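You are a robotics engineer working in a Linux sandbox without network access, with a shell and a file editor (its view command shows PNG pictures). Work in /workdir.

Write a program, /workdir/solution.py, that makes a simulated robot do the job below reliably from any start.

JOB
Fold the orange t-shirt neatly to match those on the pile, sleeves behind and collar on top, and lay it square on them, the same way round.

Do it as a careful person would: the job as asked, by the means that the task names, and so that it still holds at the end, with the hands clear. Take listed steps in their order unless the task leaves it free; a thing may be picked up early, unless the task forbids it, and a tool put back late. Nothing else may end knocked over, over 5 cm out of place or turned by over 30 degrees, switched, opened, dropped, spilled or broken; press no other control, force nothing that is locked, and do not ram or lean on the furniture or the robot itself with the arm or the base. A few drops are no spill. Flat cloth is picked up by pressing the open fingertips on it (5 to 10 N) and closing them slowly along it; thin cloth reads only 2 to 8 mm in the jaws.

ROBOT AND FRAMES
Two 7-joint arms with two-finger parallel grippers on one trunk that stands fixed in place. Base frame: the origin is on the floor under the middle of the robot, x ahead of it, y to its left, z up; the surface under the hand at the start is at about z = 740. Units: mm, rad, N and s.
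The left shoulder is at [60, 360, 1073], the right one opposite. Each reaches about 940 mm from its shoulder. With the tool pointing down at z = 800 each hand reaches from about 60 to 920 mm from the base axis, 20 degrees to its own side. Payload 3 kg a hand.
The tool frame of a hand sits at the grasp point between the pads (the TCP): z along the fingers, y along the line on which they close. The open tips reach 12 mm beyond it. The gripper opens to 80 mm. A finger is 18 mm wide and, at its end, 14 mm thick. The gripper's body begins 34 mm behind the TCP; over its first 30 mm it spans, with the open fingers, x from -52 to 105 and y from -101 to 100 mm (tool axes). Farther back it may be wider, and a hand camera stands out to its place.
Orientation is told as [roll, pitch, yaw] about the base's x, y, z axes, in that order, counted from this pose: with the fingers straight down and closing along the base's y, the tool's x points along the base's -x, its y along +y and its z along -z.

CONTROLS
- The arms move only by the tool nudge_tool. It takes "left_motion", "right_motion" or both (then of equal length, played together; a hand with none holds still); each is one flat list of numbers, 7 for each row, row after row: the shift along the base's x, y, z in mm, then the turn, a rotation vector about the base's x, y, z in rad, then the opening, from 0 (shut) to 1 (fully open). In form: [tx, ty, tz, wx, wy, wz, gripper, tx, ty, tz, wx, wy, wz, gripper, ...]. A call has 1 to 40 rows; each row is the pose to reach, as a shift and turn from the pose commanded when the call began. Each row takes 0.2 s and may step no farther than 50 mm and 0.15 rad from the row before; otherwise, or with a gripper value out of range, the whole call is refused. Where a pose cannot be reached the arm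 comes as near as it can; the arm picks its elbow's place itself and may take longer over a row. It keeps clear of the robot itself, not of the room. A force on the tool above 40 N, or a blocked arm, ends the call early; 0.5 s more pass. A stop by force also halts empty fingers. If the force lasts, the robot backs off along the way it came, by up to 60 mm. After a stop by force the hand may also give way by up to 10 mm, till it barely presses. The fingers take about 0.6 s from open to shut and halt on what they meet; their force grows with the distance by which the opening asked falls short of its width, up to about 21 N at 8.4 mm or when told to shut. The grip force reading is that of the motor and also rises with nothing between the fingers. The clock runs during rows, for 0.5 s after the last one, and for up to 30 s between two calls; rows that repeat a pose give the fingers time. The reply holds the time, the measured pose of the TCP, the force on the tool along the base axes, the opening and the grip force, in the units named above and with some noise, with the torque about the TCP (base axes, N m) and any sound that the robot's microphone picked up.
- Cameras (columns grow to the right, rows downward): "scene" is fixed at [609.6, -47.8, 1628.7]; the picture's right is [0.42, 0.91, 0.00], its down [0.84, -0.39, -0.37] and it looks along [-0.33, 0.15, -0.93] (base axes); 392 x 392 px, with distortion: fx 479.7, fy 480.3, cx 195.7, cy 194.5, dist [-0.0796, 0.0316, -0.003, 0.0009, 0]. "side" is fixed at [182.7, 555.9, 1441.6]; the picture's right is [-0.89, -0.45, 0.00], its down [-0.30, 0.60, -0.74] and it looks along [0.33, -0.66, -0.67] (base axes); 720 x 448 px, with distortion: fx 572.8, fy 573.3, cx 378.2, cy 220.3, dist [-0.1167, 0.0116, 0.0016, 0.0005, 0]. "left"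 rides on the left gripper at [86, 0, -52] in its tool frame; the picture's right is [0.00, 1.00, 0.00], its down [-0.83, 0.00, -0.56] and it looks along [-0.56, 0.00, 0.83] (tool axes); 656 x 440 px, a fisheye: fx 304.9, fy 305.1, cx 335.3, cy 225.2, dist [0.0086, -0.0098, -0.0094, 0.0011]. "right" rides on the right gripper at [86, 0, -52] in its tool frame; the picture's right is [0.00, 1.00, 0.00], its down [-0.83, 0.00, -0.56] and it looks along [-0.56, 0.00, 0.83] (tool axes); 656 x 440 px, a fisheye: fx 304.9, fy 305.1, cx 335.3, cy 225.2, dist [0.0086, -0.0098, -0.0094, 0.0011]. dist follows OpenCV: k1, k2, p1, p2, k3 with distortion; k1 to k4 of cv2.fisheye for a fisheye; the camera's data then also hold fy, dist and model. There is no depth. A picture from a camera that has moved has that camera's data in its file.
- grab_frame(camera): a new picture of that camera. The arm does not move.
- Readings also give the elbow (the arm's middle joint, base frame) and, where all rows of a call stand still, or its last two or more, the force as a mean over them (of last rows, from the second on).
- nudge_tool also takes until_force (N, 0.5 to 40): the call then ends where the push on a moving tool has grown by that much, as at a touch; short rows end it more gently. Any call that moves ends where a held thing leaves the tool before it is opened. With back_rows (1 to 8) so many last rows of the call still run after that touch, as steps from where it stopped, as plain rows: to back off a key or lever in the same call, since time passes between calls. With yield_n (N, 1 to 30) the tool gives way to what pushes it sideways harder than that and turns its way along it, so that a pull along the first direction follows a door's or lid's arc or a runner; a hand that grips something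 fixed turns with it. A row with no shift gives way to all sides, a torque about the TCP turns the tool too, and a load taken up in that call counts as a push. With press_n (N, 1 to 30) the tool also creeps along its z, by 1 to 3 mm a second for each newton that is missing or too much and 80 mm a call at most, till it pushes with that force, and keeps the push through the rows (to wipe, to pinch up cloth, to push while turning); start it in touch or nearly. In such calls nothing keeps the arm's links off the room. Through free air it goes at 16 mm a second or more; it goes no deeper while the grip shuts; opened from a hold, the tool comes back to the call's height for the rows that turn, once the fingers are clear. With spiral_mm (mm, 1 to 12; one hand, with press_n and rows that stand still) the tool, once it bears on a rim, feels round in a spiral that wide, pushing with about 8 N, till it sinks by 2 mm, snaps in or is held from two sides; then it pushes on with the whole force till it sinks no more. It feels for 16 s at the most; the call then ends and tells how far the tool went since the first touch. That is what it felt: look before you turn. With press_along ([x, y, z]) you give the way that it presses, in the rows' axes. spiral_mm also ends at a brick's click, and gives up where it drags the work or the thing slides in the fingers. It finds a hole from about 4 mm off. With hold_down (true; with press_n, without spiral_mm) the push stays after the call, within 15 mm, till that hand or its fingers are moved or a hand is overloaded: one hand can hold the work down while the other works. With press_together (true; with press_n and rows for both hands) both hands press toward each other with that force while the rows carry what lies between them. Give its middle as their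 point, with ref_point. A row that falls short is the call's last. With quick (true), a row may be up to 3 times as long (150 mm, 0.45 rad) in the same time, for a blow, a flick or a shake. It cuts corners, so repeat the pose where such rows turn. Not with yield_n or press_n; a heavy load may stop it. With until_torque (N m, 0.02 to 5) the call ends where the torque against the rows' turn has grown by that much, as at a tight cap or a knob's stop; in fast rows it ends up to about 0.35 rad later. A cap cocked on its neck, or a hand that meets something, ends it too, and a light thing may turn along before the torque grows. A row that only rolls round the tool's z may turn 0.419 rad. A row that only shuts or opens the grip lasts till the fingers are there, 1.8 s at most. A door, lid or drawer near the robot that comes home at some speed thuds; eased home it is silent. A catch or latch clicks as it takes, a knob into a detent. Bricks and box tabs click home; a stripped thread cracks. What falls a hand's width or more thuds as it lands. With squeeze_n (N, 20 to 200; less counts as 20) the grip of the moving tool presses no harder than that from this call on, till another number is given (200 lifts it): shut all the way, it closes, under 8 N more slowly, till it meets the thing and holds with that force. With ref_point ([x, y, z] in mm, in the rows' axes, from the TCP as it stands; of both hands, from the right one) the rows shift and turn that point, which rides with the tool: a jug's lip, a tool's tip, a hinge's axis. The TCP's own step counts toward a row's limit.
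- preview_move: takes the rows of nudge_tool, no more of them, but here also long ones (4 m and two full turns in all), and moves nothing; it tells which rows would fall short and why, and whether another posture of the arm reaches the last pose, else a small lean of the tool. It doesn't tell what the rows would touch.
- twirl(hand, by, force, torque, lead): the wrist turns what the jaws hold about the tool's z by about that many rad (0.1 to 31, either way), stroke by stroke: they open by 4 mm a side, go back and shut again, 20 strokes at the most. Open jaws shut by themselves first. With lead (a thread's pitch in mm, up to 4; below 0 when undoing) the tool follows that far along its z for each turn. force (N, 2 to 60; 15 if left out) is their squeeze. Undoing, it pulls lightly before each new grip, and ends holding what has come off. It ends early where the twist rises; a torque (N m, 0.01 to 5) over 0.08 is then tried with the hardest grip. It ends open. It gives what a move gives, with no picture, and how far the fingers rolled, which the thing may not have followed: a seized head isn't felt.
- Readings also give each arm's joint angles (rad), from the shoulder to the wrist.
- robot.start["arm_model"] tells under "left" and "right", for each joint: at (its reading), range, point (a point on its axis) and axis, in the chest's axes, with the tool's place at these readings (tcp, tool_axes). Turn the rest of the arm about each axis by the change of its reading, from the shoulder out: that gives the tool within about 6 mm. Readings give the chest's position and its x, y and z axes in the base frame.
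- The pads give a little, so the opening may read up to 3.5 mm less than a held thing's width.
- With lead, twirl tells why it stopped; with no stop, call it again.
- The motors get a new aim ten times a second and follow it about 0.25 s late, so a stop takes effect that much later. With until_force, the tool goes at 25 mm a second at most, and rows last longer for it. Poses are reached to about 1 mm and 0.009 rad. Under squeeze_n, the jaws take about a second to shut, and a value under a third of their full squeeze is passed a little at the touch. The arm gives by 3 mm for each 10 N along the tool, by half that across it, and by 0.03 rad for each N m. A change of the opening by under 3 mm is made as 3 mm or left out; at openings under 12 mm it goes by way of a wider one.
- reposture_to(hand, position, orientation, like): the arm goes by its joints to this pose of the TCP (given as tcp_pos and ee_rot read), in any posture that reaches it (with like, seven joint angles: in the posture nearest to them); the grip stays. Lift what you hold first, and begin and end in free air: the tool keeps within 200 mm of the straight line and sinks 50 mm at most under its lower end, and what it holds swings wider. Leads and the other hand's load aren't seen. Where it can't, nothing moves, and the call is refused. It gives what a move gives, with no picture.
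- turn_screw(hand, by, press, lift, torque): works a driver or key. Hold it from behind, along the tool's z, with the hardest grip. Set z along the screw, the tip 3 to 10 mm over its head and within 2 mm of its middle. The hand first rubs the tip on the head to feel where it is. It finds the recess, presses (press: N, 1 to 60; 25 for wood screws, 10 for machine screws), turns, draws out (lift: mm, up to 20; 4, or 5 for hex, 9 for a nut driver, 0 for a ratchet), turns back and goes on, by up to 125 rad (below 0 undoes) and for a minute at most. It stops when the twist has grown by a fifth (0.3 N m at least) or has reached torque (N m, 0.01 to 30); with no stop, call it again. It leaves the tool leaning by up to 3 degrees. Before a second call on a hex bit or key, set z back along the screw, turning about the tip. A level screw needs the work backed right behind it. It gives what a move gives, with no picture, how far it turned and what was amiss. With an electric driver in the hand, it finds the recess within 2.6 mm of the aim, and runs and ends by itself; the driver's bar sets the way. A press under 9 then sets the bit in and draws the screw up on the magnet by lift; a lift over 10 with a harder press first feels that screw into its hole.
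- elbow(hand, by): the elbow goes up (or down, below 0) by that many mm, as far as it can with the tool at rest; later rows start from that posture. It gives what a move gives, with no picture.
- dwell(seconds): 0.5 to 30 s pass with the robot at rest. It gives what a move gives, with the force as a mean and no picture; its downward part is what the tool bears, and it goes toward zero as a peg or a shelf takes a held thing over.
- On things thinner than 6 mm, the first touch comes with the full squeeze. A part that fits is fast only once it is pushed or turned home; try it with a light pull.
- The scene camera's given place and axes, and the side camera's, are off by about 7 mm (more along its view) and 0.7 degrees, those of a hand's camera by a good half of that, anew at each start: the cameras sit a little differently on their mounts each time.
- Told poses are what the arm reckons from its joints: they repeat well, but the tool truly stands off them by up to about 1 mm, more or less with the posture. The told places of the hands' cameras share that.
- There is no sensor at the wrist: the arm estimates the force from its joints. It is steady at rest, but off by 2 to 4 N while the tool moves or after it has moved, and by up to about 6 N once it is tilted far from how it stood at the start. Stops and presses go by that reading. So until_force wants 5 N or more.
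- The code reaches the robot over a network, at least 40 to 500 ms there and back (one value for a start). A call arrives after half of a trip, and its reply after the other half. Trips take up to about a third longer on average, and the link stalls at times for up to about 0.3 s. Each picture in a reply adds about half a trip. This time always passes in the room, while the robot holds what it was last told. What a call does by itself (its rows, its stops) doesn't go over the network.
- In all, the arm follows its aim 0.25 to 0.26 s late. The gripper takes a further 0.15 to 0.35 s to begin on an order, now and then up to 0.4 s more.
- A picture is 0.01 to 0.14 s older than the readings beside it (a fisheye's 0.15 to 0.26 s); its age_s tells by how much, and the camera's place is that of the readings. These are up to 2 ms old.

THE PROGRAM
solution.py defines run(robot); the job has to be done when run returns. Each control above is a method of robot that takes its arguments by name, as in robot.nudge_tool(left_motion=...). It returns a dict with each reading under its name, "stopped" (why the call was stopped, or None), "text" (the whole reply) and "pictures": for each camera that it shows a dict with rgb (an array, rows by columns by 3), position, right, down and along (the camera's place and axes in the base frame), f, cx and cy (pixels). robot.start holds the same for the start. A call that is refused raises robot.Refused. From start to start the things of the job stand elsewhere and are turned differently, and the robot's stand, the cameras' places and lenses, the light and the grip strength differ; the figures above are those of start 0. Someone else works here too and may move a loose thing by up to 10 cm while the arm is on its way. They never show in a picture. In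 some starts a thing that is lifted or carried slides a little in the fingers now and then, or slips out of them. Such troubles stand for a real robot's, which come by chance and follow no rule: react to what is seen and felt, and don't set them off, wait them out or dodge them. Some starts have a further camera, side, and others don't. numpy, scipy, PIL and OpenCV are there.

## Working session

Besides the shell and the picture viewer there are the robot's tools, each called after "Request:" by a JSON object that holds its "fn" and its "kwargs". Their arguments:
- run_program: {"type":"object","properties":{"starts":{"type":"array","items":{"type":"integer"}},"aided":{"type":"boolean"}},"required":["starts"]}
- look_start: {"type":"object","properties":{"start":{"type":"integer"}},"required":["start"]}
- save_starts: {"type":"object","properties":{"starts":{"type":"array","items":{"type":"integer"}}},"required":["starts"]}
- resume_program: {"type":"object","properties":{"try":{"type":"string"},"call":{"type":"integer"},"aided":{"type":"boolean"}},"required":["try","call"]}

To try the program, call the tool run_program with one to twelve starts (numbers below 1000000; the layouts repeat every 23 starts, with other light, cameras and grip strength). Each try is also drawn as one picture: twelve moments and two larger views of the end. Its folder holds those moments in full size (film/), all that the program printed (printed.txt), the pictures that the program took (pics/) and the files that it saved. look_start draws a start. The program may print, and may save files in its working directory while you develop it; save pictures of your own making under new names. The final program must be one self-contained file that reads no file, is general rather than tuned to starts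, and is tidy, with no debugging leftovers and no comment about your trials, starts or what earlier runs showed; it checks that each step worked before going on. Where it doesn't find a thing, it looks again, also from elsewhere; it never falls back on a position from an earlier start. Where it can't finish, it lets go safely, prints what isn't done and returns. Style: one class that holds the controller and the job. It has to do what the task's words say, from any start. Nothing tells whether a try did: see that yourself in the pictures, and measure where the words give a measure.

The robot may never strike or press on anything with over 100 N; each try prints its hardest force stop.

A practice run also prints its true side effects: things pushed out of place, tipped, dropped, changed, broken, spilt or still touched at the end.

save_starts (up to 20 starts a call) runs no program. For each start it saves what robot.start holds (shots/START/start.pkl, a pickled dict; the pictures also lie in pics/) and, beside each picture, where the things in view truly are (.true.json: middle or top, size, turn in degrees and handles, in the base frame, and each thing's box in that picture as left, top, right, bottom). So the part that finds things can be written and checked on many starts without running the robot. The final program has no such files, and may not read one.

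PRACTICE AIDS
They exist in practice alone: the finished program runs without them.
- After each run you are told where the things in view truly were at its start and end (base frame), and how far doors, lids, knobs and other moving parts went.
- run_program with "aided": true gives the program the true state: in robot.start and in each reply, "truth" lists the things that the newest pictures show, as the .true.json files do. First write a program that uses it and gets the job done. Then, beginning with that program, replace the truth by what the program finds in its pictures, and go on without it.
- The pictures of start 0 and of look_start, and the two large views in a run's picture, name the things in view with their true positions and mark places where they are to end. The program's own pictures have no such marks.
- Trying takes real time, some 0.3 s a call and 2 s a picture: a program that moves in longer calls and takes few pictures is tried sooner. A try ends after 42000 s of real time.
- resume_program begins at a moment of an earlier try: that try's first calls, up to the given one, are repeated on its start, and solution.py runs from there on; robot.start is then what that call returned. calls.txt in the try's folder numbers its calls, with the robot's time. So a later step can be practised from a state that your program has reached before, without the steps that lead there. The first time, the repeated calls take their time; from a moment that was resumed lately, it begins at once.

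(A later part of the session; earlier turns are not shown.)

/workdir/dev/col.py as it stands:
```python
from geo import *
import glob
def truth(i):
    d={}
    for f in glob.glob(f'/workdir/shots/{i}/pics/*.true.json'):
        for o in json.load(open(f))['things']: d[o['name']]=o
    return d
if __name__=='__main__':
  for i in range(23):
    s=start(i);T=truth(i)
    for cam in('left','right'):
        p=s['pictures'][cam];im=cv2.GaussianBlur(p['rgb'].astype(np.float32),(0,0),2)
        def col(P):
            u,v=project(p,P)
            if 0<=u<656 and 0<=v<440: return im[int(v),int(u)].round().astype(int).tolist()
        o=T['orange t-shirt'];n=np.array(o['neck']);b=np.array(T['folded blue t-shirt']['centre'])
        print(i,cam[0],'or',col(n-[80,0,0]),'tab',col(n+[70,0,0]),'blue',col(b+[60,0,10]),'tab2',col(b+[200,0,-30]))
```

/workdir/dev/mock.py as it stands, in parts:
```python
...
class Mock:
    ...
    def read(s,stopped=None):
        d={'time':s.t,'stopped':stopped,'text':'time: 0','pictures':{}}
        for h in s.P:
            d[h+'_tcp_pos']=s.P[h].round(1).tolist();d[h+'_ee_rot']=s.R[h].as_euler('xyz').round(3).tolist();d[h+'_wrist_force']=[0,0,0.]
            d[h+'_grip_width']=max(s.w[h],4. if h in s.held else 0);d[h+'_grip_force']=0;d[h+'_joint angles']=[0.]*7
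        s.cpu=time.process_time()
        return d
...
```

```bash
cd /workdir; sed -n 1,420p solution.py
```

```text
"""Fold a t-shirt that lies face down and lay it, face up, on the pile beside it.

Both hands fold the sides onto the back and then the collar end over the hem. The right hand takes the
bundle by a corner of its fold, swings it round on the table and draws it up onto the pile.
Lengths are in mm, angles in rad.
"""
from contextlib import suppress
from itertools import product
from types import SimpleNamespace

import cv2
import numpy as np
from scipy.ndimage import gaussian_filter1d
from scipy.optimize import least_squares, linprog
from scipy.spatial.transform import Rotation

HANDS = ("left", "right")
SIDE = {"left": 1, "right": -1}
SHOULDER = {"left": np.array([60.0, 360.0, 1073.0]), "right": np.array([60.0, -360.0, 1073.0])}
WRIST_NEAR, WRIST_FAR = 222.0, 705.0        # comfortable distances of the wrist from its shoulder
UP = np.array([0.0, 0.0, 1.0])
TOOL_DOWN = np.diag([-1.0, 1.0, -1.0])      # tool axes at zero roll, pitch and yaw
CAMERA = np.array([86.3, 0.0, -52.0])       # hand camera, tool frame
CAMERA_TILT = np.radians(34.2)
PADS = np.array([[-4.5, -46.5, 6.6], [-4.5, 46.5, 6.6]])  # middles of the open pads, tool frame
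OPEN = 80.0
TIP = 12.0                                  # the fingertips reach this far beyond the TCP
TABLE = 740.0
PILE_TOP = TABLE + 42
TRAIL = 165.0                               # a towed bundle swivels about a point this far behind the hand
SLANT = 0.61                                # towed by a corner, it travels at this angle to its length
GYRATION = 80.0                             # the radius at which friction resists its turning
TOLERANCE = 25.0                            # of the folded shirt's size and edges against the pile's
AFAR = 120.0                                # from farther off its place it is swung, not pulled straight

# Half a t-shirt, from the corner of the hem round to the neck: (along, across).
PATTERN = np.array([[0, 166.5], [267, 165], [251, 204], [343, 260], [399, 164],
                    [440, 63], [449, 53.5], [437.5, 28.5], [434.5, 0]])
FLAT, ONE_SIDE, STRIP, BUNDLE = range(4)


def heading(angle):
    return np.array([np.cos(angle), np.sin(angle)])


def yaw(angle):
    return Rotation.from_rotvec(angle * UP)


def at(xy, z):
    return np.array([xy[0], xy[1], z], float)


def wrapped(angle, lowest, period=2 * np.pi):
    return (angle - lowest) % period + lowest


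def ease(t):
    t = np.clip(t, 0, 1)
    return t * t * (3 - 2 * t)


def lengths(points):
    """The distance along a line of points at each of them."""
    return np.append(0, np.cumsum(np.linalg.norm(np.diff(points, axis=0), axis=1) + 1e-6))


def wrist_distance(hand, place, turn):
    fingers = turn.apply(-UP)
    flange = place - SHOULDER[hand] - 207 * fingers
    across = flange - (flange @ fingers) * fingers
    return np.linalg.norm(flange - 88 * across / np.linalg.norm(across))


def in_reach(hand, place, turn, nearest=WRIST_NEAR):
    """The turn, leant as little as it takes for the wrist to be within the arm's reach."""
    out = place - SHOULDER[hand]
    axis = np.cross(UP, out) / np.linalg.norm(out[:2])
    lean = 0.0
    while wrist_distance(hand, place, Rotation.from_rotvec(lean * axis) * turn) < nearest and lean < 0.7:
        lean += 0.004
    while wrist_distance(hand, place, Rotation.from_rotvec(lean * axis) * turn) > WRIST_FAR and lean > -0.7:
        lean -= 0.004
    return Rotation.from_rotvec(lean * axis) * turn


def splayed(hand, place, turn):
    """The turn, leant about the fingers' closing line where that reaches a far place with both tips level."""
    axis, back = turn.apply([0, 1, 0]), at(SHOULDER[hand] - place, 0)
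    gain = np.cross(axis, UP) @ back / np.linalg.norm(back)
    lean = Rotation.identity()
    while abs(gain) > 0.4 and wrist_distance(hand, place, lean * turn) > WRIST_FAR and lean.magnitude() < 0.4:
        lean = Rotation.from_rotvec(0.01 * np.sign(gain) * axis) * lean
    return lean * turn


def frame(origin, angle, **more):
    """A frame on the table: u runs toward the collar, v to its left."""
    axes = np.array([heading(angle), heading(angle + np.pi / 2)])
    origin = np.array(origin, float)
    return SimpleNamespace(origin=origin, angle=angle, u=axes[0], v=axes[1],
                           world=lambda p: origin + np.asarray(p) @ axes,
                           local=lambda p: (np.asarray(p) - origin) @ axes.T, **more)


def polygon_distance(points, polygon):
    """Signed distance from a clockwise or anticlockwise polygon, positive outside."""
    a, b = polygon, np.roll(polygon, -1, axis=0)
    edge, rel = b - a, points[:, None] - a
    t = np.clip((rel * edge).sum(2) / ((edge ** 2).sum(1) + 1e-9), 0, 1)
    gap = np.linalg.norm(rel - t[..., None] * edge, axis=2).min(1)
    spans = (a[:, 1] > points[:, 1:]) != (b[:, 1] > points[:, 1:])
    crossing = a[:, 0] + rel[..., 1] * edge[:, 0] / np.where(edge[:, 1] == 0, 1e-9, edge[:, 1])
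    inside = (spans & (points[:, :1] < crossing)).sum(1) % 2 == 1
    return np.where(inside, -gap, gap)


def balanced(rgb):
    """The picture's colour shares, with the table top made grey."""
    image = cv2.GaussianBlur(rgb.astype(np.float32), (0, 0), 0.8)
    sample = image[20:290:4, 60:600:4].reshape(-1, 3)
    high, low = sample.max(1), sample.min(1)
    grey = sample[(high > 60) & (high - low < 0.33 * high)]
    if len(grey) > 200:
        image /= np.median(grey / grey[:, 1:2], axis=0)
    return (image / (image.sum(2, keepdims=True) + 12)).transpose(2, 0, 1)


def orange(rgb):
    r, g, b = balanced(rgb)
    return (r - b > 0.17) & (g - b > 0.085) & (r - g > 0.06)


def blue(rgb):
    r, g, b = balanced(rgb)
    return (b - r > 0.11) & (b - g > 0.06)


def orange_or_blue(rgb):
    return cv2.morphologyEx((orange(rgb) | blue(rgb)).astype(np.uint8), cv2.MORPH_CLOSE, np.ones((7, 7), np.uint8))


def rays(picture, pixels):
    matrix = np.array([[picture["f"], 0, picture["cx"]], [0, picture["fy"], picture["cy"]], [0, 0, 1]])
    flat = cv2.fisheye.undistortPoints(np.ascontiguousarray(pixels, float).reshape(-1, 1, 2), matrix,
                                       np.asarray(picture["dist"], float))[:, 0]
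    way = flat[:, :1] * picture["right"] + flat[:, 1:] * picture["down"] + picture["along"]
    return way / np.linalg.norm(way, axis=1, keepdims=True)


def pad_pixels(rgb):
    """Middles of the two dark pads of the open gripper, and how far their areas are from the right size."""
    image = cv2.GaussianBlur(rgb.astype(np.float32), (0, 0), 1.2)
    found, areas, colour = [], [], None
    for left in (135, 405):
        patch = image[285:420, left:left + 130]
        shade = cv2.blur(patch.max(2), (25, 35))[30:90, 35:95]
        row, col = np.array(np.unravel_index(shade.argmin(), shade.shape)) + [30, 35]
        if colour is None:
            colour = np.median(patch[row - 12:row + 12, col - 12:col + 12].reshape(-1, 3), axis=0)
        dark = ((patch - colour).max(2) < 10 + 0.3 * colour.max()).astype(np.uint8)
        dark = cv2.morphologyEx(dark, cv2.MORPH_OPEN, np.ones((7, 7), np.uint8))
        _, labels, stats, middles = cv2.connectedComponentsWithStats(dark)
        found.append(middles[labels[row, col]] + [left, 285])
        areas.append(stats[labels[row, col], cv2.CC_STAT_AREA])
    return np.array(found), np.abs(np.log(np.array(areas) / (0.033 * (found[1][0] - found[0][0]) ** 2))).max()


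def fit_box(points, angle):
    """Measure a folded garment from its outline; the origin is the middle of the edge opposite the collar."""
    origin = points.mean(0)
    for _ in range(5):
        box = frame(origin, angle)
        u, v = box.local(points).T
        (u0, u1), (v0, v1) = np.percentile(u, [1, 99.5]), np.percentile(v, [2, 98])
        middle = (v0 + v1) / 2
        flank = (u > u0 + 25) & (u < u1 - 45)
        foot = (np.abs(v - middle) < (v1 - v0) / 2 - 22) & (u < (u0 + u1) / 2)
        picks = (flank & (v > middle), flank & (v < middle))
        if min(picks[0].sum(), picks[1].sum(), foot.sum()) < 8:
            return None
        left, right = (np.polyfit(u[pick] - u0, v[pick], 1) for pick in picks)
        near = np.polyfit(v[foot] - middle, u[foot], 1)
        origin = box.world([near[1], (left[1] + right[1]) / 2])
        angle += np.arctan((left[0] + right[0]) / 2)
    u, v = frame(origin, angle).local(points).T
    length = np.sort(u)[-3]
    widths = np.polyval(left - right, [0, length])
    tips = [v[np.argmax(np.where(side * v > 15, u, -np.inf))] for side in (1, -1)]
    beyond = np.maximum(np.abs(v) - np.interp(u, [0, length], widths) / 2, -u)
    return frame(origin, angle, length=length, width=widths.mean(), taper=widths[1] - widths[0],
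                 ragged=u[foot].std(), collar=np.mean(tips), jut=np.sort(beyond)[-3], outline=points,
                 middle=origin + heading(angle) * length / 2)


def find_box(points, expected=None):
    """Measure a folded garment that lies at about the angle expected, or else with its collar at its ragged end."""
    angle = np.radians(cv2.minAreaRect(points.astype(np.float32))[2])
    boxes = [fit_box(points, wrapped(angle + k * np.pi / 2, -np.pi)) for k in range(4)]
    return min((box for box in boxes if box and box.length > 0.95 * box.width), default=None,
               key=lambda box: box.ragged if expected is None else -np.cos(box.angle - expected))


def new_grip(edge, outward, angle, span, **more):
    """How to pinch an edge that faces outward: the hand's yaw, its opening, and how far in the inner finger stands."""
    return SimpleNamespace(**{"edge": edge, "outward": heading(outward), "yaw": angle, "span": span, "bite": span - 8,
                              "drift": np.zeros(2), "splay": yaw(0), "level": False, **more})


def tow_track(start, end, angles, farthest, corner, late):
    """The hand's way, rows of (x, y, heading), that takes a trailing bundle through these headings, or None.

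    The bundle swivels about a point that trails the hand and can only advance toward it. The advance at
    each heading is chosen for a long straight finish within the right arm's reach. The bundle keeps clear
    of the pile's corner until the raised hand leads it over, with so many late steps of the turn to go.
    """
    ways, count = heading(angles), len(angles)
    pivot = start - TRAIL * ways[:, 0]
    limits, bounds = [], []
    for k, angle in enumerate(angles):
        travel = ways * (np.arange(count) <= k)
        place = pivot + TRAIL * ways[:, k]
        fences = [(bearing, SHOULDER["right"][:2], -1) for bearing in heading(np.radians(np.arange(-20, 51, 10))).T]
        fences += [([1, 0], [farthest, 0], 0), ([0, -1], [0, -640], 0)]
        if k == count - 1 - late:
            fences.append((heading(angle + np.pi / 2), corner + 35 * heading(angle + np.pi / 2), 0))
        elif k < count - 1 - late and abs(angle - angles[-1]) < np.pi / 2:
            fences.append((heading(angle - SLANT), corner - 42 * heading(angle - SLANT), 0))
        for normal, post, reach in fences:
            limits.append(np.append(normal @ travel, reach))
            bounds.append(normal @ (post - place))
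    cost = np.concatenate([np.full(count - 1, 0.1), [-1, 0.4]])
    plan = linprog(cost, limits, bounds, np.column_stack([ways, [0, 0]]), end - TRAIL * ways[:, -1] - pivot,
                   [(4, None)] * (count - 1) + [(70, 290), (760, 870)])
    if not plan.success:
        return None
    pivots = np.repeat(pivot + np.cumsum(np.vstack([[0, 0], (ways * plan.x[:-1]).T]), axis=0), 2, axis=0)[1:-1]
    knots = np.column_stack([pivots + TRAIL * np.repeat(ways.T, 2, axis=0), np.repeat(angles, 2)])
    run = lengths(knots[:, :2])
    steps = np.arange(-40, run[-1] + 45, 5)
    return np.column_stack([gaussian_filter1d(np.interp(steps, run, column), 3, mode="nearest") for column in knots.T])


class ShirtFolder:
    def __init__(self, robot):
        self.robot = robot
        self.reading = robot.start
        self.aim = {hand: (*self.measured(hand), self.reading[hand + "_grip_width"]) for hand in HANDS}
        self.mounts = {hand: (0.6, np.zeros(3)) for hand in HANDS}     # (doubt, offset) of each hand's camera
        self.scale = None       # the shirt's size against the pattern
        self.shirt = None       # where the shirt was last seen, and how far it is folded
        self.pile = None
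        self.first_seen = {}
        self.troubles = (RuntimeError, ValueError, robot.Refused)

    # ---------------------------------------------------------------- motion

    def measured(self, hand):
        return (np.array(self.reading[hand + "_tcp_pos"], float),
                Rotation.from_euler("xyz", self.reading[hand + "_ee_rot"]))

    def rows(self, paths):
        motions = {}
        for hand, path in paths.items():
            place, turn, _ = self.aim[hand]
            motions[hand + "_motion"] = [
                float(x) for p, r, opening in path
                for x in (*(p - place), *(r * turn.inv()).as_rotvec(), np.clip(opening / OPEN, 0, 1))]
        return motions

    def passable(self, paths):
        """Whether the arms keep clear of each other and of the trunk on these paths."""
        count = len(next(iter(paths.values())))
        picks = np.linspace(0, count - 1, min(count, 40)).round().astype(int)
        reply = self.robot.preview_move(**self.rows({hand: [path[k] for k in picks] for hand, path in paths.items()}))
        return "would meet" not in reply["text"]

    def play(self, paths, **options):
        """Run rows of (place, turn, opening) for one hand or both; return the rest if cloth slipped in a hand."""
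        count = len(next(iter(paths.values())))
        for first in range(0, count, 40):
            part = {hand: path[first:first + 40] for hand, path in paths.items()}
            self.reading = self.robot.nudge_tool(**self.rows(part), **options)
            stopped, missed = self.reading["stopped"], 0.0
            for hand, path in part.items():
                now = self.measured(hand)
                gap = np.linalg.norm(now[0] - path[-1][0])
                self.aim[hand] = path[-1] if gap < 5 and not options and not stopped else (*now, path[-1][2])
                missed = max(missed, gap)
            if stopped and "left the tool" in stopped:
                gaps = sum(np.linalg.norm([row[0] - self.aim[hand][0] for row in part[hand]], axis=1) for hand in part)
                return {hand: path[min(first + gaps.argmin() + 1, count - 1):] for hand, path in paths.items()}
            if stopped:
                raise RuntimeError(stopped)
            if missed > 25 and not options:
                raise RuntimeError("a hand fell short of its place")
        return None

    def sample(self, curves, step, nearest=WRIST_NEAR):
        """Rows no longer than the step along curves, t in 0..1 -> (place, turn, opening)."""
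        count = 2
        while count < 200:
            paths, longest = {}, 0.0
            for hand, curve in curves.items():
                lean = (self.aim[hand][1] * curve(0.0)[1].inv()).as_rotvec()
                paths[hand], near = [], wrist_distance(hand, *self.aim[hand][:2])
                for t in np.linspace(0, 1, count + 1)[1:]:
                    place, turn, opening = curve(t)
                    turn = Rotation.from_rotvec(lean * max(0, 1 - 2 * t)) * turn
                    paths[hand].append((place, in_reach(hand, place, turn, min(nearest, near + 150 * t)), opening))
                for (p0, r0, _), (p1, r1, _) in zip([self.aim[hand]] + paths[hand], paths[hand]):
                    longest = max(longest, np.linalg.norm(p1 - p0) / step, (r1 * r0.inv()).magnitude() / 0.14)
            if longest <= 1:
                return paths
            count = max(count + 1, int(count * min(longest, 3)))
        raise RuntimeError("no smooth path")

    def follow(self, curves, step=45.0, nearest=WRIST_NEAR):
        self.play(self.sample(curves, step, nearest))

    def go(self, step=48.0, hop=0.0, **goals):
        """Move hands to (place, turn[, opening]); two hands take turns where they would pass closely."""
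        def share(t, window):
            s = np.clip((t - window[0]) / (window[1] - window[0]), 0, 1)
            return s + 0.48 * s * s * (1 - s)

        def place(hand, t, window, low=False):
            start, s = self.aim[hand][0], share(t, window)
            way = goals[hand][0] - start
            if not low:
                return start + s * way + hop * np.sin(np.pi * s) * UP
            level, climb = ((0.2, 1), (0, 0.5)) if way[2] < 0 else ((0, 0.8), (0.5, 1))
            return start + way * [share(s, level), share(s, level), share(s, climb)] + hop * np.sin(np.pi * s) * UP

        def gaps(windows):
            return [np.linalg.norm((place("left", t, windows["left"]) - place("right", t, windows["right"]))[:2])
                    for t in np.linspace(0, 1, 15)]

        def curve(hand, window, low):
            first, last = self.aim[hand][1].as_euler("xyz"), goals[hand][1].as_euler("xyz")
            opening = goals[hand][2] if len(goals[hand]) > 2 else self.aim[hand][2]
            return lambda t: (place(hand, t, window, low),
                              Rotation.from_euler("xyz", first + share(t, turning) * (last - first)), opening)

        orders, turning = [dict.fromkeys(HANDS, (0, 1))], (0, 1)
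        if len(goals) == 1:
            return self.follow({hand: curve(hand, (0, 1), False) for hand in goals}, step)
        apart = gaps(orders[0])
        orders += [{"left": (0, 0.6), "right": (0.35, 1)}, {"left": (0.35, 1), "right": (0, 0.6)}]
        if min(apart) < min(270, apart[0] - 10, apart[-1] - 10):
            orders.sort(key=lambda windows: -min(gaps(windows)))
        if min(apart[0], apart[-1]) < 230 < max(apart[0], apart[-1]):
            turning = (0, 0.75) if apart[-1] < apart[0] else (0.25, 1)
        for windows, low in product(orders, (False, True)):
            paths = self.sample({hand: curve(hand, windows[hand], low) for hand in goals}, step)
            if self.passable(paths):
                return self.play(paths)
        waiting = list(goals)
        while waiting:
            plans = (self.sample({hand: curve(hand, (0, 1), low)}, step) for low in (False, True) for hand in waiting)
            paths = next(filter(self.passable, plans), None)
            if paths is None:
                raise RuntimeError("the arms find no way to their places")
            self.play(paths)
            waiting.remove(*paths)

    def untwist(self, hand):
        """Bring the raised arm's elbow back over its shoulder, where the two upper joints have wound apart."""
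        turn, tilt, twist, bend, _, wrist, _ = self.reading[hand + "_joint angles"]
        if abs(twist) > 0.8:
            place, orientation, _ = self.aim[hand]
            like = [turn + twist, tilt * np.cos(twist), 0.0, bend, 0.0, wrist, turn + twist]
            with suppress(self.robot.Refused):
                self.reading = self.robot.reposture_to(hand=hand, position=place.tolist(), like=np.array(like).tolist(),
                                                       orientation=orientation.as_euler("xyz").tolist())

    # ---------------------------------------------------------------- seeing

    def picture(self, hand, reading=None):
        """A picture of the hand's camera, its place corrected by where the pads show in it."""
        picture = dict((reading or self.robot.grab_frame(camera=hand))["pictures"][hand])
        picture["opening"] = self.reading[hand + "_grip_width"]
        axes = self.measured(hand)[1].as_matrix() @ TOOL_DOWN
        if picture["opening"] > OPEN - 1:
            pixels, doubt = pad_pixels(picture["rgb"])
            across = [np.eye(3) - np.outer(way, way) for way in rays(picture, pixels) @ axes]
            offset = np.linalg.solve(sum(across), sum(a @ pad for a, pad in zip(across, PADS))) - CAMERA
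            if doubt < self.mounts[hand][0] and np.linalg.norm(offset) < 28:
                self.mounts[hand] = doubt, offset
        picture["position"] = picture["position"] + axes @ self.mounts[hand][1]
        return picture

    def outline(self, picture, colour, z):
        """The free outline of the largest patch of a colour on the table, as points at height z."""
        mask = cv2.morphologyEx(colour(picture["rgb"]).astype(np.uint8), cv2.MORPH_OPEN, np.ones((3, 3), np.uint8))
        mask = cv2.resize(mask, None, fx=2, fy=2, interpolation=cv2.INTER_NEAREST)
        contours = cv2.findContours(mask, cv2.RETR_EXTERNAL, cv2.CHAIN_APPROX_NONE)[0]
        for contour in sorted(contours, key=cv2.contourArea, reverse=True):
            if cv2.contourArea(contour) < 3000:
                break
            pixels = contour[::3, 0] / 2 - 0.25
            col, row = (pixels - [picture["cx"], picture["cy"]]).T
            pad = 1.45 * picture["opening"]
            clear = (row < 68) | ((np.abs(col) < pad - 36) & (row < 170)) | ((np.abs(col) > pad + 110) & (row < 130))
            free = clear & (pixels[:, 1] > 2) & (pixels[:, 0] < mask.shape[1] / 2 - 4) & (np.hypot(col, row) < 318)
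            if free.sum() < 20:
                continue
            way = rays(picture, pixels[free])
            way = way[way[:, 2] < -0.25]
            points = (picture["position"] + way * (z - picture["position"][2]) / way[:, 2:])[:, :2]
            if len(points) >= 20 and (np.abs(points.mean(0) - [575, 0]) < [375, 680]).all():
                return points
        return None

    def viewpoint(self, target, height, back, beside=0.0):
        """The hand's pose for its camera to look down on a point of the table from behind."""
        turn = Rotation.from_euler("y", CAMERA_TILT - np.arctan2(back, height) - 0.13)
        eye = at(target + [-back, beside], TABLE + height)
        return eye - turn.apply(TOOL_DOWN @ CAMERA), turn, OPEN
```

```bash
cd /workdir; sed -n 420,700p solution.py
```

```text
    def fit_shirt(self, points, guess, folded=()):
        """Fit the pattern, less the sides that are folded in, to an outline."""
        points = points[::max(1, len(points) // 250)]

        def build(x):
            scale = x[3] if self.scale is None else self.scale
            half = PATTERN * scale
            shirt = frame(x[:2], x[2], half=half, scale=scale,
                          creases={side: x[4 + 2 * k:6 + 2 * k] for k, side in enumerate(folded)})
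            local = shirt.local(points)
            gap = polygon_distance(local, np.vstack([half, half[-2::-1] * [1, -1]]))
            for side, (low, high) in shirt.creases.items():
                gap = np.maximum(gap, side * local[:, 1] - low - (high - low) * local[:, 0] / half[-1, 0])
            return shirt, gap

        middle = guess.local(points).mean(0)
        start = [*guess.origin, guess.angle, 1.0] + [95.0, 95.0] * len(folded)
        best = None
        for shift in ([0, 0], middle - [255, -40 * sum(folded)]):
            start[:2] = guess.world(shift)
            fit = least_squares(lambda x: np.append(build(x)[1], 20 * (x[3] - 1)), start, loss="soft_l1", f_scale=2,
                                x_scale=[1, 1, 0.005, 0.005] + [1, 1] * len(folded), max_nfev=40)
            if best is None or fit.cost < best.cost:
                best = fit
            if np.percentile(np.abs(best.fun), 90) < 4:
                break
        shirt, gap = build(best.x)
        shirt.misfit, shirt.jut = np.percentile(np.abs(gap), 90), np.sort(gap)[-3]
        return shirt

    def find(self, colour, hand):
        """Roughly where the cloth of a colour lies, from the first pictures or else by searching the table."""
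        seen = [points for points in self.first_seen[colour] if points is not None]
        self.first_seen[colour] = []
        targets = {"left": [[520, 20], [520, 240], [700, 100]], "right": [[480, -400], [680, -400], [520, -180]]}
        for target in np.array(targets[hand], float):
            if not seen:
                self.go(hop=20, **{hand: self.viewpoint(target, 450, 90)})
                points = self.outline(self.picture(hand), colour, TABLE + 3)
                seen = [] if points is None else [points]
        if not seen:
            raise RuntimeError(f"the {colour.__name__} shirt is not to be seen")
        return np.vstack(seen)

    def measure(self, colour, middle, angle=None):
        """Look down on a folded shirt with the right hand, again if it is not in the middle of the view."""
        for height in (380, 380, 440, 440):
            view = self.viewpoint(middle, height, 50)
            if np.linalg.norm(self.aim["right"][0] - view[0]) > 5:
                self.go(hop=30, right=view)
            z = PILE_TOP - 8
            if colour is orange:
                z = np.interp(np.linalg.norm(middle - self.pile.middle), [70, 220], [PILE_TOP + 12, TABLE + 16])
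            points = self.outline(self.picture("right"), colour, z)
            if points is None:
                middle = self.find(colour, "right").mean(0)
                continue
            box = find_box(points, angle)
            found = box.middle if box else points.mean(0)
            if box and np.linalg.norm(found - middle) < 60 and box.jut < (30 if colour is orange else 12):
                return box
            middle = found
        raise RuntimeError(f"the folded {colour.__name__} shirt could not be measured")

    def recognise(self, outline, guess):
        """The shirt's pose and how far it is folded, or None if the outline fits no stage of the folding."""
        box = fit_box(outline, guess.angle)
        if box and self.pile and box.width < 1.27 * self.pile.width and box.jut < 30:
            if box.length > 1.8 * self.pile.length:
                box.stage = STRIP
                return box
            box = fit_box(outline, guess.angle + np.pi)
            if box and 0.8 < box.length / self.pile.length < 1.3:
                box.stage = BUNDLE
                return box
            return None
        shirt = self.fit_shirt(outline, guess)
        if shirt.misfit > 8 and self.scale:
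            half = self.fit_shirt(outline, guess, (1,))
            shirt = half if half.misfit < shirt.misfit else shirt
        shirt.stage, shirt.outline = ONE_SIDE if shirt.creases else FLAT, outline
        return shirt if shirt.misfit < 15 else None

    def survey(self, guess, stage, pile_middle=None):
        """Look down on the shirt with the left hand, from further places until it is recognised."""
        size, z = (260, TABLE + 16) if stage == BUNDLE else (470, TABLE + 2 + 2 * stage)
        middle = guess.world([105 if stage == BUNDLE else 228, -30 if stage == ONE_SIDE else 0])
        for beside in (40, 40, 110, -30):
            aside = (at([max(middle[0] - 60, 420), middle[1] - 290], TABLE + 240), yaw(0), OPEN)
            try:
                self.go(hop=20, left=self.viewpoint(middle, 230 + 0.5 * size, 0.3 * size, beside),
                        right=aside if pile_middle is None else self.viewpoint(pile_middle, 380, 50))
            except self.troubles:
                self.clear_hands()
                continue
            for hand in HANDS:
                self.untwist(hand)
            outline = self.outline(self.picture("left"), orange, z)
            if outline is None:
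                outline = self.find(orange, "left")
            seen = (outline.min(0) + outline.max(0)) / 2
            shirt = self.recognise(outline, guess)
            if shirt and np.linalg.norm(seen - middle) < 70 and (shirt.stage == BUNDLE or size > 400):
                self.shirt = shirt
                return
            middle, size = seen, 500
        raise RuntimeError("the shirt lies in no shape that can be folded further")

    def drift(self, hand, outline, z, colour=orange, keep=None, within=150):
        """How far the cloth below the hand lies from where the outline has it; None if it doesn't match."""
        seen = self.outline(self.picture(hand), colour, z)
        if seen is None:
            return None
        known = outline[::3]
        seen = seen[np.linalg.norm(seen - self.aim[hand][0][:2], axis=1) < within][::2]
        if keep:
            seen = seen[keep(seen)]
        if colour is orange:
            seen = seen[polygon_distance(seen, known) > -25]    # deeper in lies the print
        if len(seen) < 10:
            return None
        fit = least_squares(lambda x: np.append(polygon_distance(seen - x, known), 0.15 * x), [0.5, 0.5],
                            loss="soft_l1", f_scale=2, max_nfev=30)
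        return fit.x if np.percentile(np.abs(fit.fun[:-2]), 70) < 9 else None

    # ---------------------------------------------------------------- handling cloth

    def holds(self, hand):
        return self.reading[hand + "_grip_width"] > 0.9

    def close_on(self, grips):
        """Press the fingertips down and close them slowly, the inner one keeping its place."""
        paths = {}
        for hand, grip in grips.items():
            place, turn, _ = self.aim[hand]
            inward = np.sin(grip.roll) * UP - np.cos(grip.roll) * at(grip.outward, 0)
            openings = np.concatenate([[grip.span] * 5, np.repeat(np.linspace(grip.span, 0, 10)[1:], 2), [0] * 3])
            shifts = np.concatenate([[0] * 5, np.linspace(0, grip.span / 2 - 2, 19), [grip.span / 2 - 2] * 2])
            paths[hand] = [(place + inward * shift, turn, opening) for shift, opening in zip(shifts, openings)]
        for _ in range(4):
            if not self.play(paths, press_n=8.0):
                break
            paths = {hand: [(*self.aim[hand][:2], max(0, self.reading[hand + "_grip_width"] - 4 * k))
                            for k in (1, 2, 3, 4, 20)] for hand in grips}
        self.play({hand: [(self.aim[hand][0] + rise * UP, self.aim[hand][1], 0.0) for rise in (0, 0, 4, 8, 8)]
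                   for hand in grips})
        for _ in range(2):
            if any(self.holds(hand) and self.reading[hand + "_grip_width"] < 5
                   and self.reading[hand + "_grip_force"] < 12 for hand in grips):
                self.reading = self.robot.dwell(seconds=0.8)

    def pinch(self, grips, outline, thickness, floor=TABLE):
        """Pinch up the cloth's edge: one finger stays on the cloth, the other comes in from outside."""
        def over(hand, grip, height):
            turn = Rotation.from_rotvec(grip.roll * np.cross(UP, at(grip.outward, 0))) * grip.splay * yaw(grip.yaw)
            tips = at(grip.edge + grip.drift + grip.outward * (grip.span / 2 - grip.bite), floor + height)
            if grip.level:
                turn = splayed(hand, at(tips, floor + TIP), turn)
            return tips + TIP * turn.apply(UP), turn, grip.span

        for attempt in range(3):
            self.go(hop=0 if attempt else 20, **{hand: over(hand, grip, 55) for hand, grip in grips.items()})
            for hand, grip in grips.items():
                if abs(self.reading[hand + "_joint angles"][0]) > 2.2:
                    raise RuntimeError("an arm is wound up")
                drift = self.drift(hand, outline, floor + grip.rim)
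                if drift is not None and np.linalg.norm(drift) < 30:
                    # The height of a thick rim is not known well, which misleads along the line of sight.
                    grip.drift = drift if grip.rim < 10 else (drift @ grip.outward) * grip.outward
                elif not attempt:
                    raise RuntimeError("the shirt has moved")
            self.go(step=25, **{hand: over(hand, grip, thickness + 3) for hand, grip in grips.items()})
            self.close_on(grips)
            grips = {hand: grip for hand, grip in grips.items() if not self.holds(hand)}
            if not grips:
                return
            self.go(**{hand: (self.aim[hand][0] + 25 * UP, self.aim[hand][1], 0) for hand in grips})
            for grip in grips.values():
                if attempt:
                    grip.span, grip.bite, grip.roll = 36, 48, 0
                else:
                    grip.span, grip.bite = grip.span + 8, grip.bite + 8
        raise RuntimeError("the fingers closed on nothing")

    def carry(self, curves, step, nearest=WRIST_NEAR):
        """Follow curves with cloth in the hands; tell whether all of them still hold it."""
        paths = self.sample(curves, step, nearest)
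        for _ in range(5):
            paths = self.play(paths)
            if paths:
                self.reading = self.robot.dwell(seconds=0.8)
            if not paths or not all(map(self.holds, curves)):
                break
        return not paths and all(map(self.holds, curves))

    def arc(self, hand, grip, goal, angle, rise):
        """The curve on which a pinched edge goes over to a place on the table."""
        start = self.aim[hand][0]
        end = at(goal, TABLE + TIP + grip.landing)
        first = grip.yaw + (self.aim[hand][1] * yaw(-grip.yaw)).as_rotvec()[2]
        axis = np.cross(UP, end - start) / (np.linalg.norm((end - start)[:2]) + 1e-6)

        def curve(t):
            s = (1 - np.cos(np.pi * t)) / 2
            lean = Rotation.from_rotvec(axis * grip.lean * ease(2 * s - 1))
            height = rise * np.linalg.norm(end - start) * abs(np.sin(np.pi * t)) ** 1.3
            return start + s * (end - start) + height * UP, lean * grip.splay * yaw(first + s * (angle - first)), 0.0
        return curve

    def fold_over(self, grips, rise, aim_again=None):
        """Carry the pinched edges over the crease and lay them down; lay them back if one gets away."""
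        starts = {hand: self.aim[hand][0][:2] for hand in grips}
        arcs = {hand: self.arc(hand, grip, grip.goal, grip.end_yaw, rise) for hand, grip in grips.items()}

        def part(curve, first, last, shift):
            return lambda t: (curve(first + t * (last - first))[0] + at(shift * ease(t), 0),
                              *curve(first + t * (last - first))[1:])

        pause = 0.68 if aim_again else 1
        held = all(map(self.holds, grips)) and self.carry(
            {hand: part(arc, 0, pause, np.zeros(2)) for hand, arc in arcs.items()}, 30)
        if held and aim_again:
            shift = aim_again()
            held = self.carry({hand: part(arc, pause, 1, shift) for hand, arc in arcs.items()}, 24)
        if not held:
            self.follow({hand: self.arc(hand, grip, starts[hand], grip.yaw, 0.1) for hand, grip in grips.items()}, 30)
            self.let_go(grips, lambda grip: 25 * grip.outward)
            raise RuntimeError("the cloth slipped out of the fingers")
        self.let_go(grips, lambda grip: 45 * grip.onward)

    def let_go(self, grips, stroke):
        """Open the fingers, stroke down the edge that stood between them, and leave the cloth."""
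        self.play({hand: [(*self.aim[hand][:2], 26.0)] for hand in grips})

        def curve(hand, grip):
            start, turn, _ = self.aim[hand]
            return lambda t: (start + at(stroke(grip) * min(1, 1.5 * t), 0) + grip.exit * max(0, 2 * t - 1) ** 2,
                              turn, 26.0)

        self.follow({hand: curve(hand, grip) for hand, grip in grips.items()}, 34)

    def release(self, onward, opening):
        """Open the right hand so that only its outer finger moves, and lift it clear."""
        start, turn, _ = self.aim["right"]
        places = [start + at(onward * (opening / 2 - 3) * share, 0) for share in (0, 0.25, 0.75, 1)]
        self.play({"right": [(place, in_reach("right", place, turn, 182), opening) for place in places]})
        start, turn, _ = self.aim["right"]
        self.follow({"right": lambda t: (start + at(onward * 10 * t, 70 * t), turn, opening)}, 30, 182)

    def clear_hands(self):
        """Set down whatever is held, open the hands and raise them off the table, the farther one first."""
        self.aim = {hand: (*self.measured(hand), self.aim[hand][2]) for hand in HANDS}
        hands = sorted(HANDS, key=lambda hand: -self.aim[hand][0][0])
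        for hand in hands:
            place, turn, opening = self.aim[hand]
            if opening < 1 and self.holds(hand):
                over_pile = self.pile and np.linalg.norm(place[:2] - self.pile.middle) < 260
                low = min(place[2], (PILE_TOP if over_pile else TABLE) + TIP + 20)
                with suppress(*self.troubles):
                    self.go(step=25, **{hand: (at(place, low), turn, 0.0)})
        for hand in hands:
            place, turn, opening = self.aim[hand]
            if place[2] < TABLE + 130:
                with suppress(*self.troubles):
                    self.play({hand: [(place, turn, max(opening, 40.0))]})
                    self.go(step=30, **{hand: (at(place, TABLE + 140), turn)})

    # ---------------------------------------------------------------- the job

    def fold_side(self, side):
        """Fold one side and its sleeve onto the back, so that the strip gets the pile's width."""
        shirt = self.shirt
        widths = self.pile.width + np.array([-4, 9])        # narrower at the hem, which is to lie hidden
        crease = (1.5 * widths - shirt.creases[-side]) / 2 if shirt.creases else widths / 2
        hem_corner, _, cuff_low, cuff_tip = shirt.half[:4]
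        cuff = (cuff_tip - cuff_low) / np.linalg.norm(cuff_tip - cuff_low)
        near, far = HANDS[::-side]      # the near hand ends under the other's arm, so it leaves low and sideways
        spots = {near: (hem_corner + [22, 0], 0.0, 14, at(-side * 60 * shirt.v, 40)),
                 far: (cuff_tip - 28 * cuff, np.arctan2(cuff[1], cuff[0]), 20 if shirt.creases else 14, 75 * UP)}
        grips, seen = {}, shirt.local(shirt.outline) * [1, side]
```

```bash
cd /workdir; sed -n 700,930p solution.py
```

```text
        grips, seen = {}, shirt.local(shirt.outline) * [1, side]
        for hand, (edge, slant, landing, leave) in spots.items():
            if np.linalg.norm(seen - edge, axis=1).min() > 14:      # turned in: take the edge that is there
                level = seen[np.abs(seen[:, 0] - edge[0]) < 12]
                edge, slant = max(level, key=lambda point: point[1], default=edge), 0.0
            grips[hand] = new_grip(
                shirt.world(edge * [1, side]), shirt.angle + side * (slant + np.pi / 2), shirt.angle + side * slant,
                span=34, roll=0.07, rim=2.5, landing=landing, lean=0.1, end_yaw=shirt.angle - side * slant,
                onward=heading(shirt.angle - side * (slant + np.pi / 2)), exit=leave)
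        self.pinch(grips, shirt.outline, 3)
        for grip in grips.values():
            along, across = shirt.local(grip.edge - grip.bite * grip.outward)
            line = np.interp(along, [0, shirt.half[-1, 0]], crease)
            grip.goal = shirt.world([along, side * (2 * line + 12) - across]) + grip.drift
        self.fold_over(grips, 0.36)
        return shirt

    def fold_collar(self):
        """Take the strip by its shoulders, draw it clear of the robot and roll its upper half over the hem."""
        strip = self.shirt
        u, v = strip.local(strip.outline).T
        grips = {}
        for hand, side in SIDE.items():
            across = side * max((strip.width + 0.8 * strip.taper) / 2 - 13, 68)
            shoulder = np.median(u[(np.abs(v - across) < 5) & (u > strip.length / 2)])
            angle = strip.angle - side * np.pi / 2
            splay = Rotation.from_rotvec(-side * at(strip.u, 0) * np.clip((82 - abs(across)) / 150, 0, 0.12))
            grips[hand] = new_grip(strip.world([shoulder, across]), strip.angle, angle, span=45, roll=0.14, rim=4,
                                   level=True, splay=splay, landing=18, lean=0.2, end_yaw=angle, onward=-strip.u,
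                                   exit=55 * UP, across=across)
        self.pinch(grips, strip.outline, 8)
        push = strip.u * np.clip(385 - strip.origin[0], 5, max(5, 822 - strip.world([strip.length, 0])[0]))
        goals = {hand: self.aim[hand][0] + at(push, 0) for hand in grips}
        self.go(step=18, **{hand: (goals[hand], splayed(hand, goals[hand], grip.splay * yaw(grip.yaw)))
                            for hand, grip in grips.items()})
        moved = frame(strip.origin + push, strip.angle)
        for grip in grips.values():
            grip.goal = moved.world([-30, grip.across - 7])     # hides the hem; the tow shifts this half leftward

        def aim_again():
            """Where the hem really lies, as each hand sees its own corner of it."""
            drifts = [self.drift(hand, strip.outline + push, TABLE + 8, within=170,
                                 keep=lambda p: (side * moved.local(p)[:, 1] > 15) & (moved.local(p)[:, 0] < 90))
                      for hand, side in SIDE.items()]
            drifts = [drift for drift in drifts if drift is not None and np.linalg.norm(drift) < 35]
            return np.mean(drifts, axis=0) if drifts else np.zeros(2)

        self.fold_over(grips, 0.21, aim_again)
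        return frame(moved.world([-42, 0]), strip.angle)

    def fold(self):
        """Fold step by step, going on from whatever stage the shirt is seen in after each."""
        self.first_seen = {colour: [self.outline(self.picture(hand, self.robot.start), colour, TABLE + 3)
                                    for hand in HANDS] for colour in (orange, blue)}
        points, pile_middle = self.find(orange, "left"), self.find(blue, "right").mean(0)
        guess = self.fit_shirt(points, frame([points[:, 0].max() - 450, points[:, 1].mean()], 0.0))
        self.survey(guess, FLAT, pile_middle)
        self.pile, self.scale = self.measure(blue, pile_middle), self.shirt.scale
        steps = {FLAT: lambda: self.fold_side(1), ONE_SIDE: lambda: self.fold_side(-1), STRIP: self.fold_collar}
        for _ in range(7):
            guess, stage = self.shirt, self.shirt.stage
            try:
                guess, stage = steps[stage](), stage + 1
            except self.troubles:
                self.clear_hands()
            self.survey(guess, stage, self.pile.middle if stage == BUNDLE else None)
            if self.shirt.stage == BUNDLE:
                return
        raise RuntimeError("the folds did not hold")

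    def target(self):
        """Where the bundle is to lie."""
        return frame(self.pile.world([(self.pile.length - self.shirt.length) / 2 + 3, 0]), self.pile.angle)

    def offset(self, pose=None):
        """How far the bundle's corners lie from their places, along or across the pile."""
        corners = np.array([[0, -0.5], [0, 0.5], [1, -0.5], [1, 0.5]]) * [self.shirt.length, self.shirt.width]
        return np.abs(self.target().local((pose or self.shirt).world(corners)) - corners).max()

    def off_pile(self, points):
        half = np.array([self.pile.length, self.pile.width]) / 2
        return np.linalg.norm(np.maximum(np.abs(self.pile.local(points) - half * [1, 0]) - half, 0), axis=-1)

    def next_pull(self):
        """A spot on the bundle's edge, the way that edge faces, and the pose to draw it to; None if no pull helps."""
        bundle, target, offset = self.shirt, self.target(), self.offset()
        corner = bundle.width / 2 - bundle.taper / 4 - 4
        if offset >= AFAR:
            return np.array([0, -corner]), np.pi + 0.38, frame(target.world([3, 4]), target.angle)
        holds = [([0, sign * corner], np.pi - sign * 0.38, np.pi - sign * slant)
                 for slant in (0, 0.3, SLANT, 1) for sign in (1, -1)]
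        holds += [([0, share * corner], np.pi, np.pi) for share in (-0.5, 0, 0.5)]
        holds += [([share * bundle.length, sign * bundle.width / 2], sign * np.pi / 2, sign * np.pi / 2)
                  for share in (0.2, 0.35, 0.5, 0.65) for sign in (1, -1)]
        best, least = None, offset - 4 if offset < TOLERANCE else np.inf
        for (spot, outward, way), distance in product(holds, range(10, 160, 4)):
            spot = np.array(spot)
            lever = spot - 35 * heading(outward) - [bundle.length / 2, 0]
            angle = bundle.angle + distance * lever @ heading(way - np.pi / 2) / (GYRATION ** 2 + lever @ lever)
            pose = frame(frame(bundle.world(spot + distance * heading(way)), angle).world(-spot), angle)
            rest = self.offset(pose)
            cost = rest + 0.06 * spot[0]        # far from the fold, a pull slides the halves apart
            if rest < offset - 4 and cost < least:
                best, least = (spot, outward, pose), cost
        return best

    def way_to_pile(self, start, end, turn):
        """The hand's way as rows of (x, y, turn so far): a swing from afar, else a straight line."""
        first, share = self.shirt.angle + np.pi + SLANT, np.linspace(0, 1, 25)
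        farthest = max(820, self.pile.world([self.pile.length, 0])[0] + 210)
        corner = self.pile.world([self.pile.length, self.pile.width / 2 + 5])
        swerves = (0, 0.3, -0.3, 0.6, -0.6) if self.offset() >= AFAR else ()
        for swerve, late in [*product(swerves, range(7)), *product(swerves, [len(share)])]:
            angles = first + turn * share + swerve * np.sin(np.pi * share)
            track = tow_track(start, end, angles, farthest, corner, late)
            if track is not None:
                return track - [0, 0, first]
        return np.linspace([*start, 0], [*end, turn], 60)

    def draw(self, poses):
        """Draw the held bundle along rows of (x, y, z, yaw)."""
        run = lengths(poses * [1, 1, 1, 100])

        def curve(t):
            *place, angle = (np.interp(t * run[-1], run, column) for column in poses.T)
            return np.array(place), yaw(angle), 0.0

        def hand():
            return frame(self.aim["right"][0][:2], self.aim["right"][1].as_euler("xyz")[2])

        before = hand()
        held = self.carry({"right": curve}, 26, 190)
        after = hand()
        self.shirt = fit_box(after.world(before.local(self.shirt.outline)),
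                             self.shirt.angle + after.angle - before.angle)
        if not held:
            raise RuntimeError("the folded shirt slipped out of the fingers")

    def tow(self, spot, outward, goal):
        """Pinch the bundle's edge and draw it to a new pose: low over the table, high over the pile."""
        bundle = self.shirt
        turn = wrapped(goal.angle - bundle.angle, -1.5 * np.pi)
        edge = bundle.outline[np.linalg.norm(bundle.outline - bundle.world(spot), axis=1).argmin()]
        last_yaw = wrapped(goal.angle + outward + np.pi / 2, goal.angle - 1.75, np.pi)
        grip = new_grip(edge, bundle.angle + outward, last_yaw - turn, span=50, roll=0.14, rim=20, level=True)
        floor = PILE_TOP if self.off_pile(edge - grip.bite * grip.outward) < 15 else TABLE
        self.pinch({"right": grip}, bundle.outline, 16, floor)

        held, end = self.aim["right"][0][:2], goal.world(spot - 29 * heading(outward))
        lift = min(14 + 0.25 * np.linalg.norm(end - held), 80)        # held low, it drags the pile along
        inward = (bundle.middle - held) / np.linalg.norm(bundle.middle - held)
        track = self.way_to_pile(held + min(0.24 * lift, 14) * inward, end, turn)
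        away, run = np.minimum.accumulate(self.off_pile(track[:, :2])), lengths(track[:, :2])
        heights = np.minimum(np.interp(ease(1 - away / 200), [0, 1], [TABLE + 50, PILE_TOP + lift]),
                             PILE_TOP + 14 + np.sqrt(90 * (run[-1] - run)))
        poses = np.column_stack([track[:, :2], heights + TIP, grip.yaw + track[:, 2]])
        self.go(step=22, right=(poses[0, :3], yaw(grip.yaw)))
        before_pile = np.argmax(away < 50)
        if before_pile:
            self.draw(poses[:before_pile + 1])
            drift = self.drift("right", self.pile.outline, PILE_TOP - 12, blue, within=260)
            if drift is None or np.linalg.norm(drift) > 20:
                raise RuntimeError("the pile has moved")
        self.draw(poses[before_pile:])
        self.release(heading(goal.angle + outward), 44)

    def check_pile(self):
        """Measure the pile afresh; under the bundle, by the edges that show and by those that don't."""
        if self.off_pile(self.shirt.outline).min() > 30:
            with suppress(RuntimeError):
                self.pile = self.measure(blue, self.pile.middle)
                return
        picture = self.picture("right")
        cover, both = (self.outline(picture, colour, PILE_TOP - 8) for colour in (orange, orange_or_blue))
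        if cover is None or both is None:
            return
        shown = both[polygon_distance(both, cover) > 5]

        def moved(x):
            return frame(self.pile.middle + x[:2], x[2] / 100).world(self.pile.outline - self.pile.middle)

        def gaps(x):
            hidden = np.maximum(polygon_distance(moved(x)[::3], both[::2]), 0)
            return np.concatenate([polygon_distance(shown, moved(x)[::3]), hidden, 0.7 * x])

        fit = least_squares(gaps, [0.5, 0.5, 0.5], loss="soft_l1", f_scale=2, max_nfev=30)
        if 8 < np.linalg.norm(fit.x) < 120 and np.percentile(np.abs(fit.fun), 80) < 6:
            print(f"The top shirt of the pile has shifted by {np.linalg.norm(fit.x[:2]):.0f} mm.")
            self.pile = fit_box(moved(fit.x), self.pile.angle + fit.x[2] / 100)

    def stack(self):
        """Bring the bundle onto the pile, and draw it on until it is seen to lie square."""
        self.go(left=(at([480, self.shirt.origin[1] + 420], 1000), yaw(0)))
        self.check_pile()
        for _ in range(6):
            pull = self.next_pull() if self.offset() >= 20 else None
            if pull is None:
                break
            self.untwist("right")
            try:
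                self.tow(*pull)
            except self.troubles:
                self.clear_hands()
            self.shirt = self.measure(orange, self.shirt.middle, self.shirt.angle)
            self.check_pile()
        if self.offset() > TOLERANCE:
            raise RuntimeError(f"it lies {self.offset():.0f} mm off its place on the pile")

    def check_fold(self):
        shirt, pile = self.shirt, self.pile
        if max(abs(shirt.length - pile.length), abs(shirt.width - pile.width)) > TOLERANCE:
            raise RuntimeError(f"it measures {shirt.length:.0f} by {shirt.width:.0f} mm, "
                               f"those on the pile {pile.length:.0f} by {pile.width:.0f} mm")
        if shirt.jut > 15 or abs(shirt.collar) > 20:
            raise RuntimeError("its halves lie askew")

    def work(self):
        steps = (("folded, nor laid on the pile", self.fold), ("laid square on the pile", self.stack),
                 ("folded neatly", self.check_fold))
        for outcome, step in steps:
            try:
                step()
            except self.troubles as trouble:
                print(f"Not done: the shirt is not {outcome}: {trouble}.")
                self.clear_hands()
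                return
        print("The shirt lies folded on the pile.")


def run(robot):
    ShirtFolder(robot).work()
```

```bash
cd /tmp && for i in 1 2 3 4 5 6; do timeout 90 python3 /workdir/dev/mock.py $i 2>&1 | tail -4; done
```

```text
Not done: the shirt is not folded, nor laid on the pile: the shirt lies in no shape that can be folded further.
== start 1 time 86.4 cpu 2.4 calls 66 194
The shirt lies folded on the pile.
== start 2 time 117.7 cpu 2.2 calls 75 175
The shirt lies folded on the pile.
== start 3 time 120.1 cpu 2.2 calls 75 178
Not done: the shirt is not folded neatly: its halves lie askew.
== start 4 time 122.2 cpu 2.3 calls 75 173
Not done: the shirt is not folded neatly: it measures 204 by 202 mm, those on the pile 232 by 192 mm.
== start 5 time 116.9 cpu 2.6 calls 75 171
The shirt lies folded on the pile.
== start 6 time 118.0 cpu 2.2 calls 77 179
```

```bash
cd /tmp && cat > /tmp/m1.py <<'E'
import sys; sys.path.insert(0,'/workdir/dev')
import numpy as np
from mock import Mock
ns={};exec(open('/workdir/solution.py').read(),ns)
S=ns['ShirtFolder'];old=S.recognise
def rec(self,outline,guess):
    r=old(self,outline,guess)
    b=ns['fit_box'](outline,guess.angle)
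    print('stage',None if r is None else r.stage,'box',None if b is None else (round(b.length),round(b.width),round(b.jut)),'pile',None if not self.pile else (round(self.pile.length),round(self.pile.width)))
    return r
S.recognise=rec
m=Mock(1);ns['run'](m)
import cv2
print('mock polygon', cv2.minAreaRect(m.polys[0].astype(np.float32))[1])
E
python3 /tmp/m1.py
```

```text
stage 0 box (385, 363, 63) pile None
stage 1 box (386, 281, 71) pile (229, 190)
stage 2 box (446, 199, 1) pile (229, 190)
stage None box (134, 184, 1) pile (229, 190)
stage None box (135, 185, 1) pile (229, 190)
stage None box (134, 185, 1) pile (229, 190)
stage None box (135, 185, 1) pile (229, 190)
Not done: the shirt is not folded, nor laid on the pile: the shirt lies in no shape that can be folded further.
mock polygon (136.55543518066406, 192.22161865234375)
```

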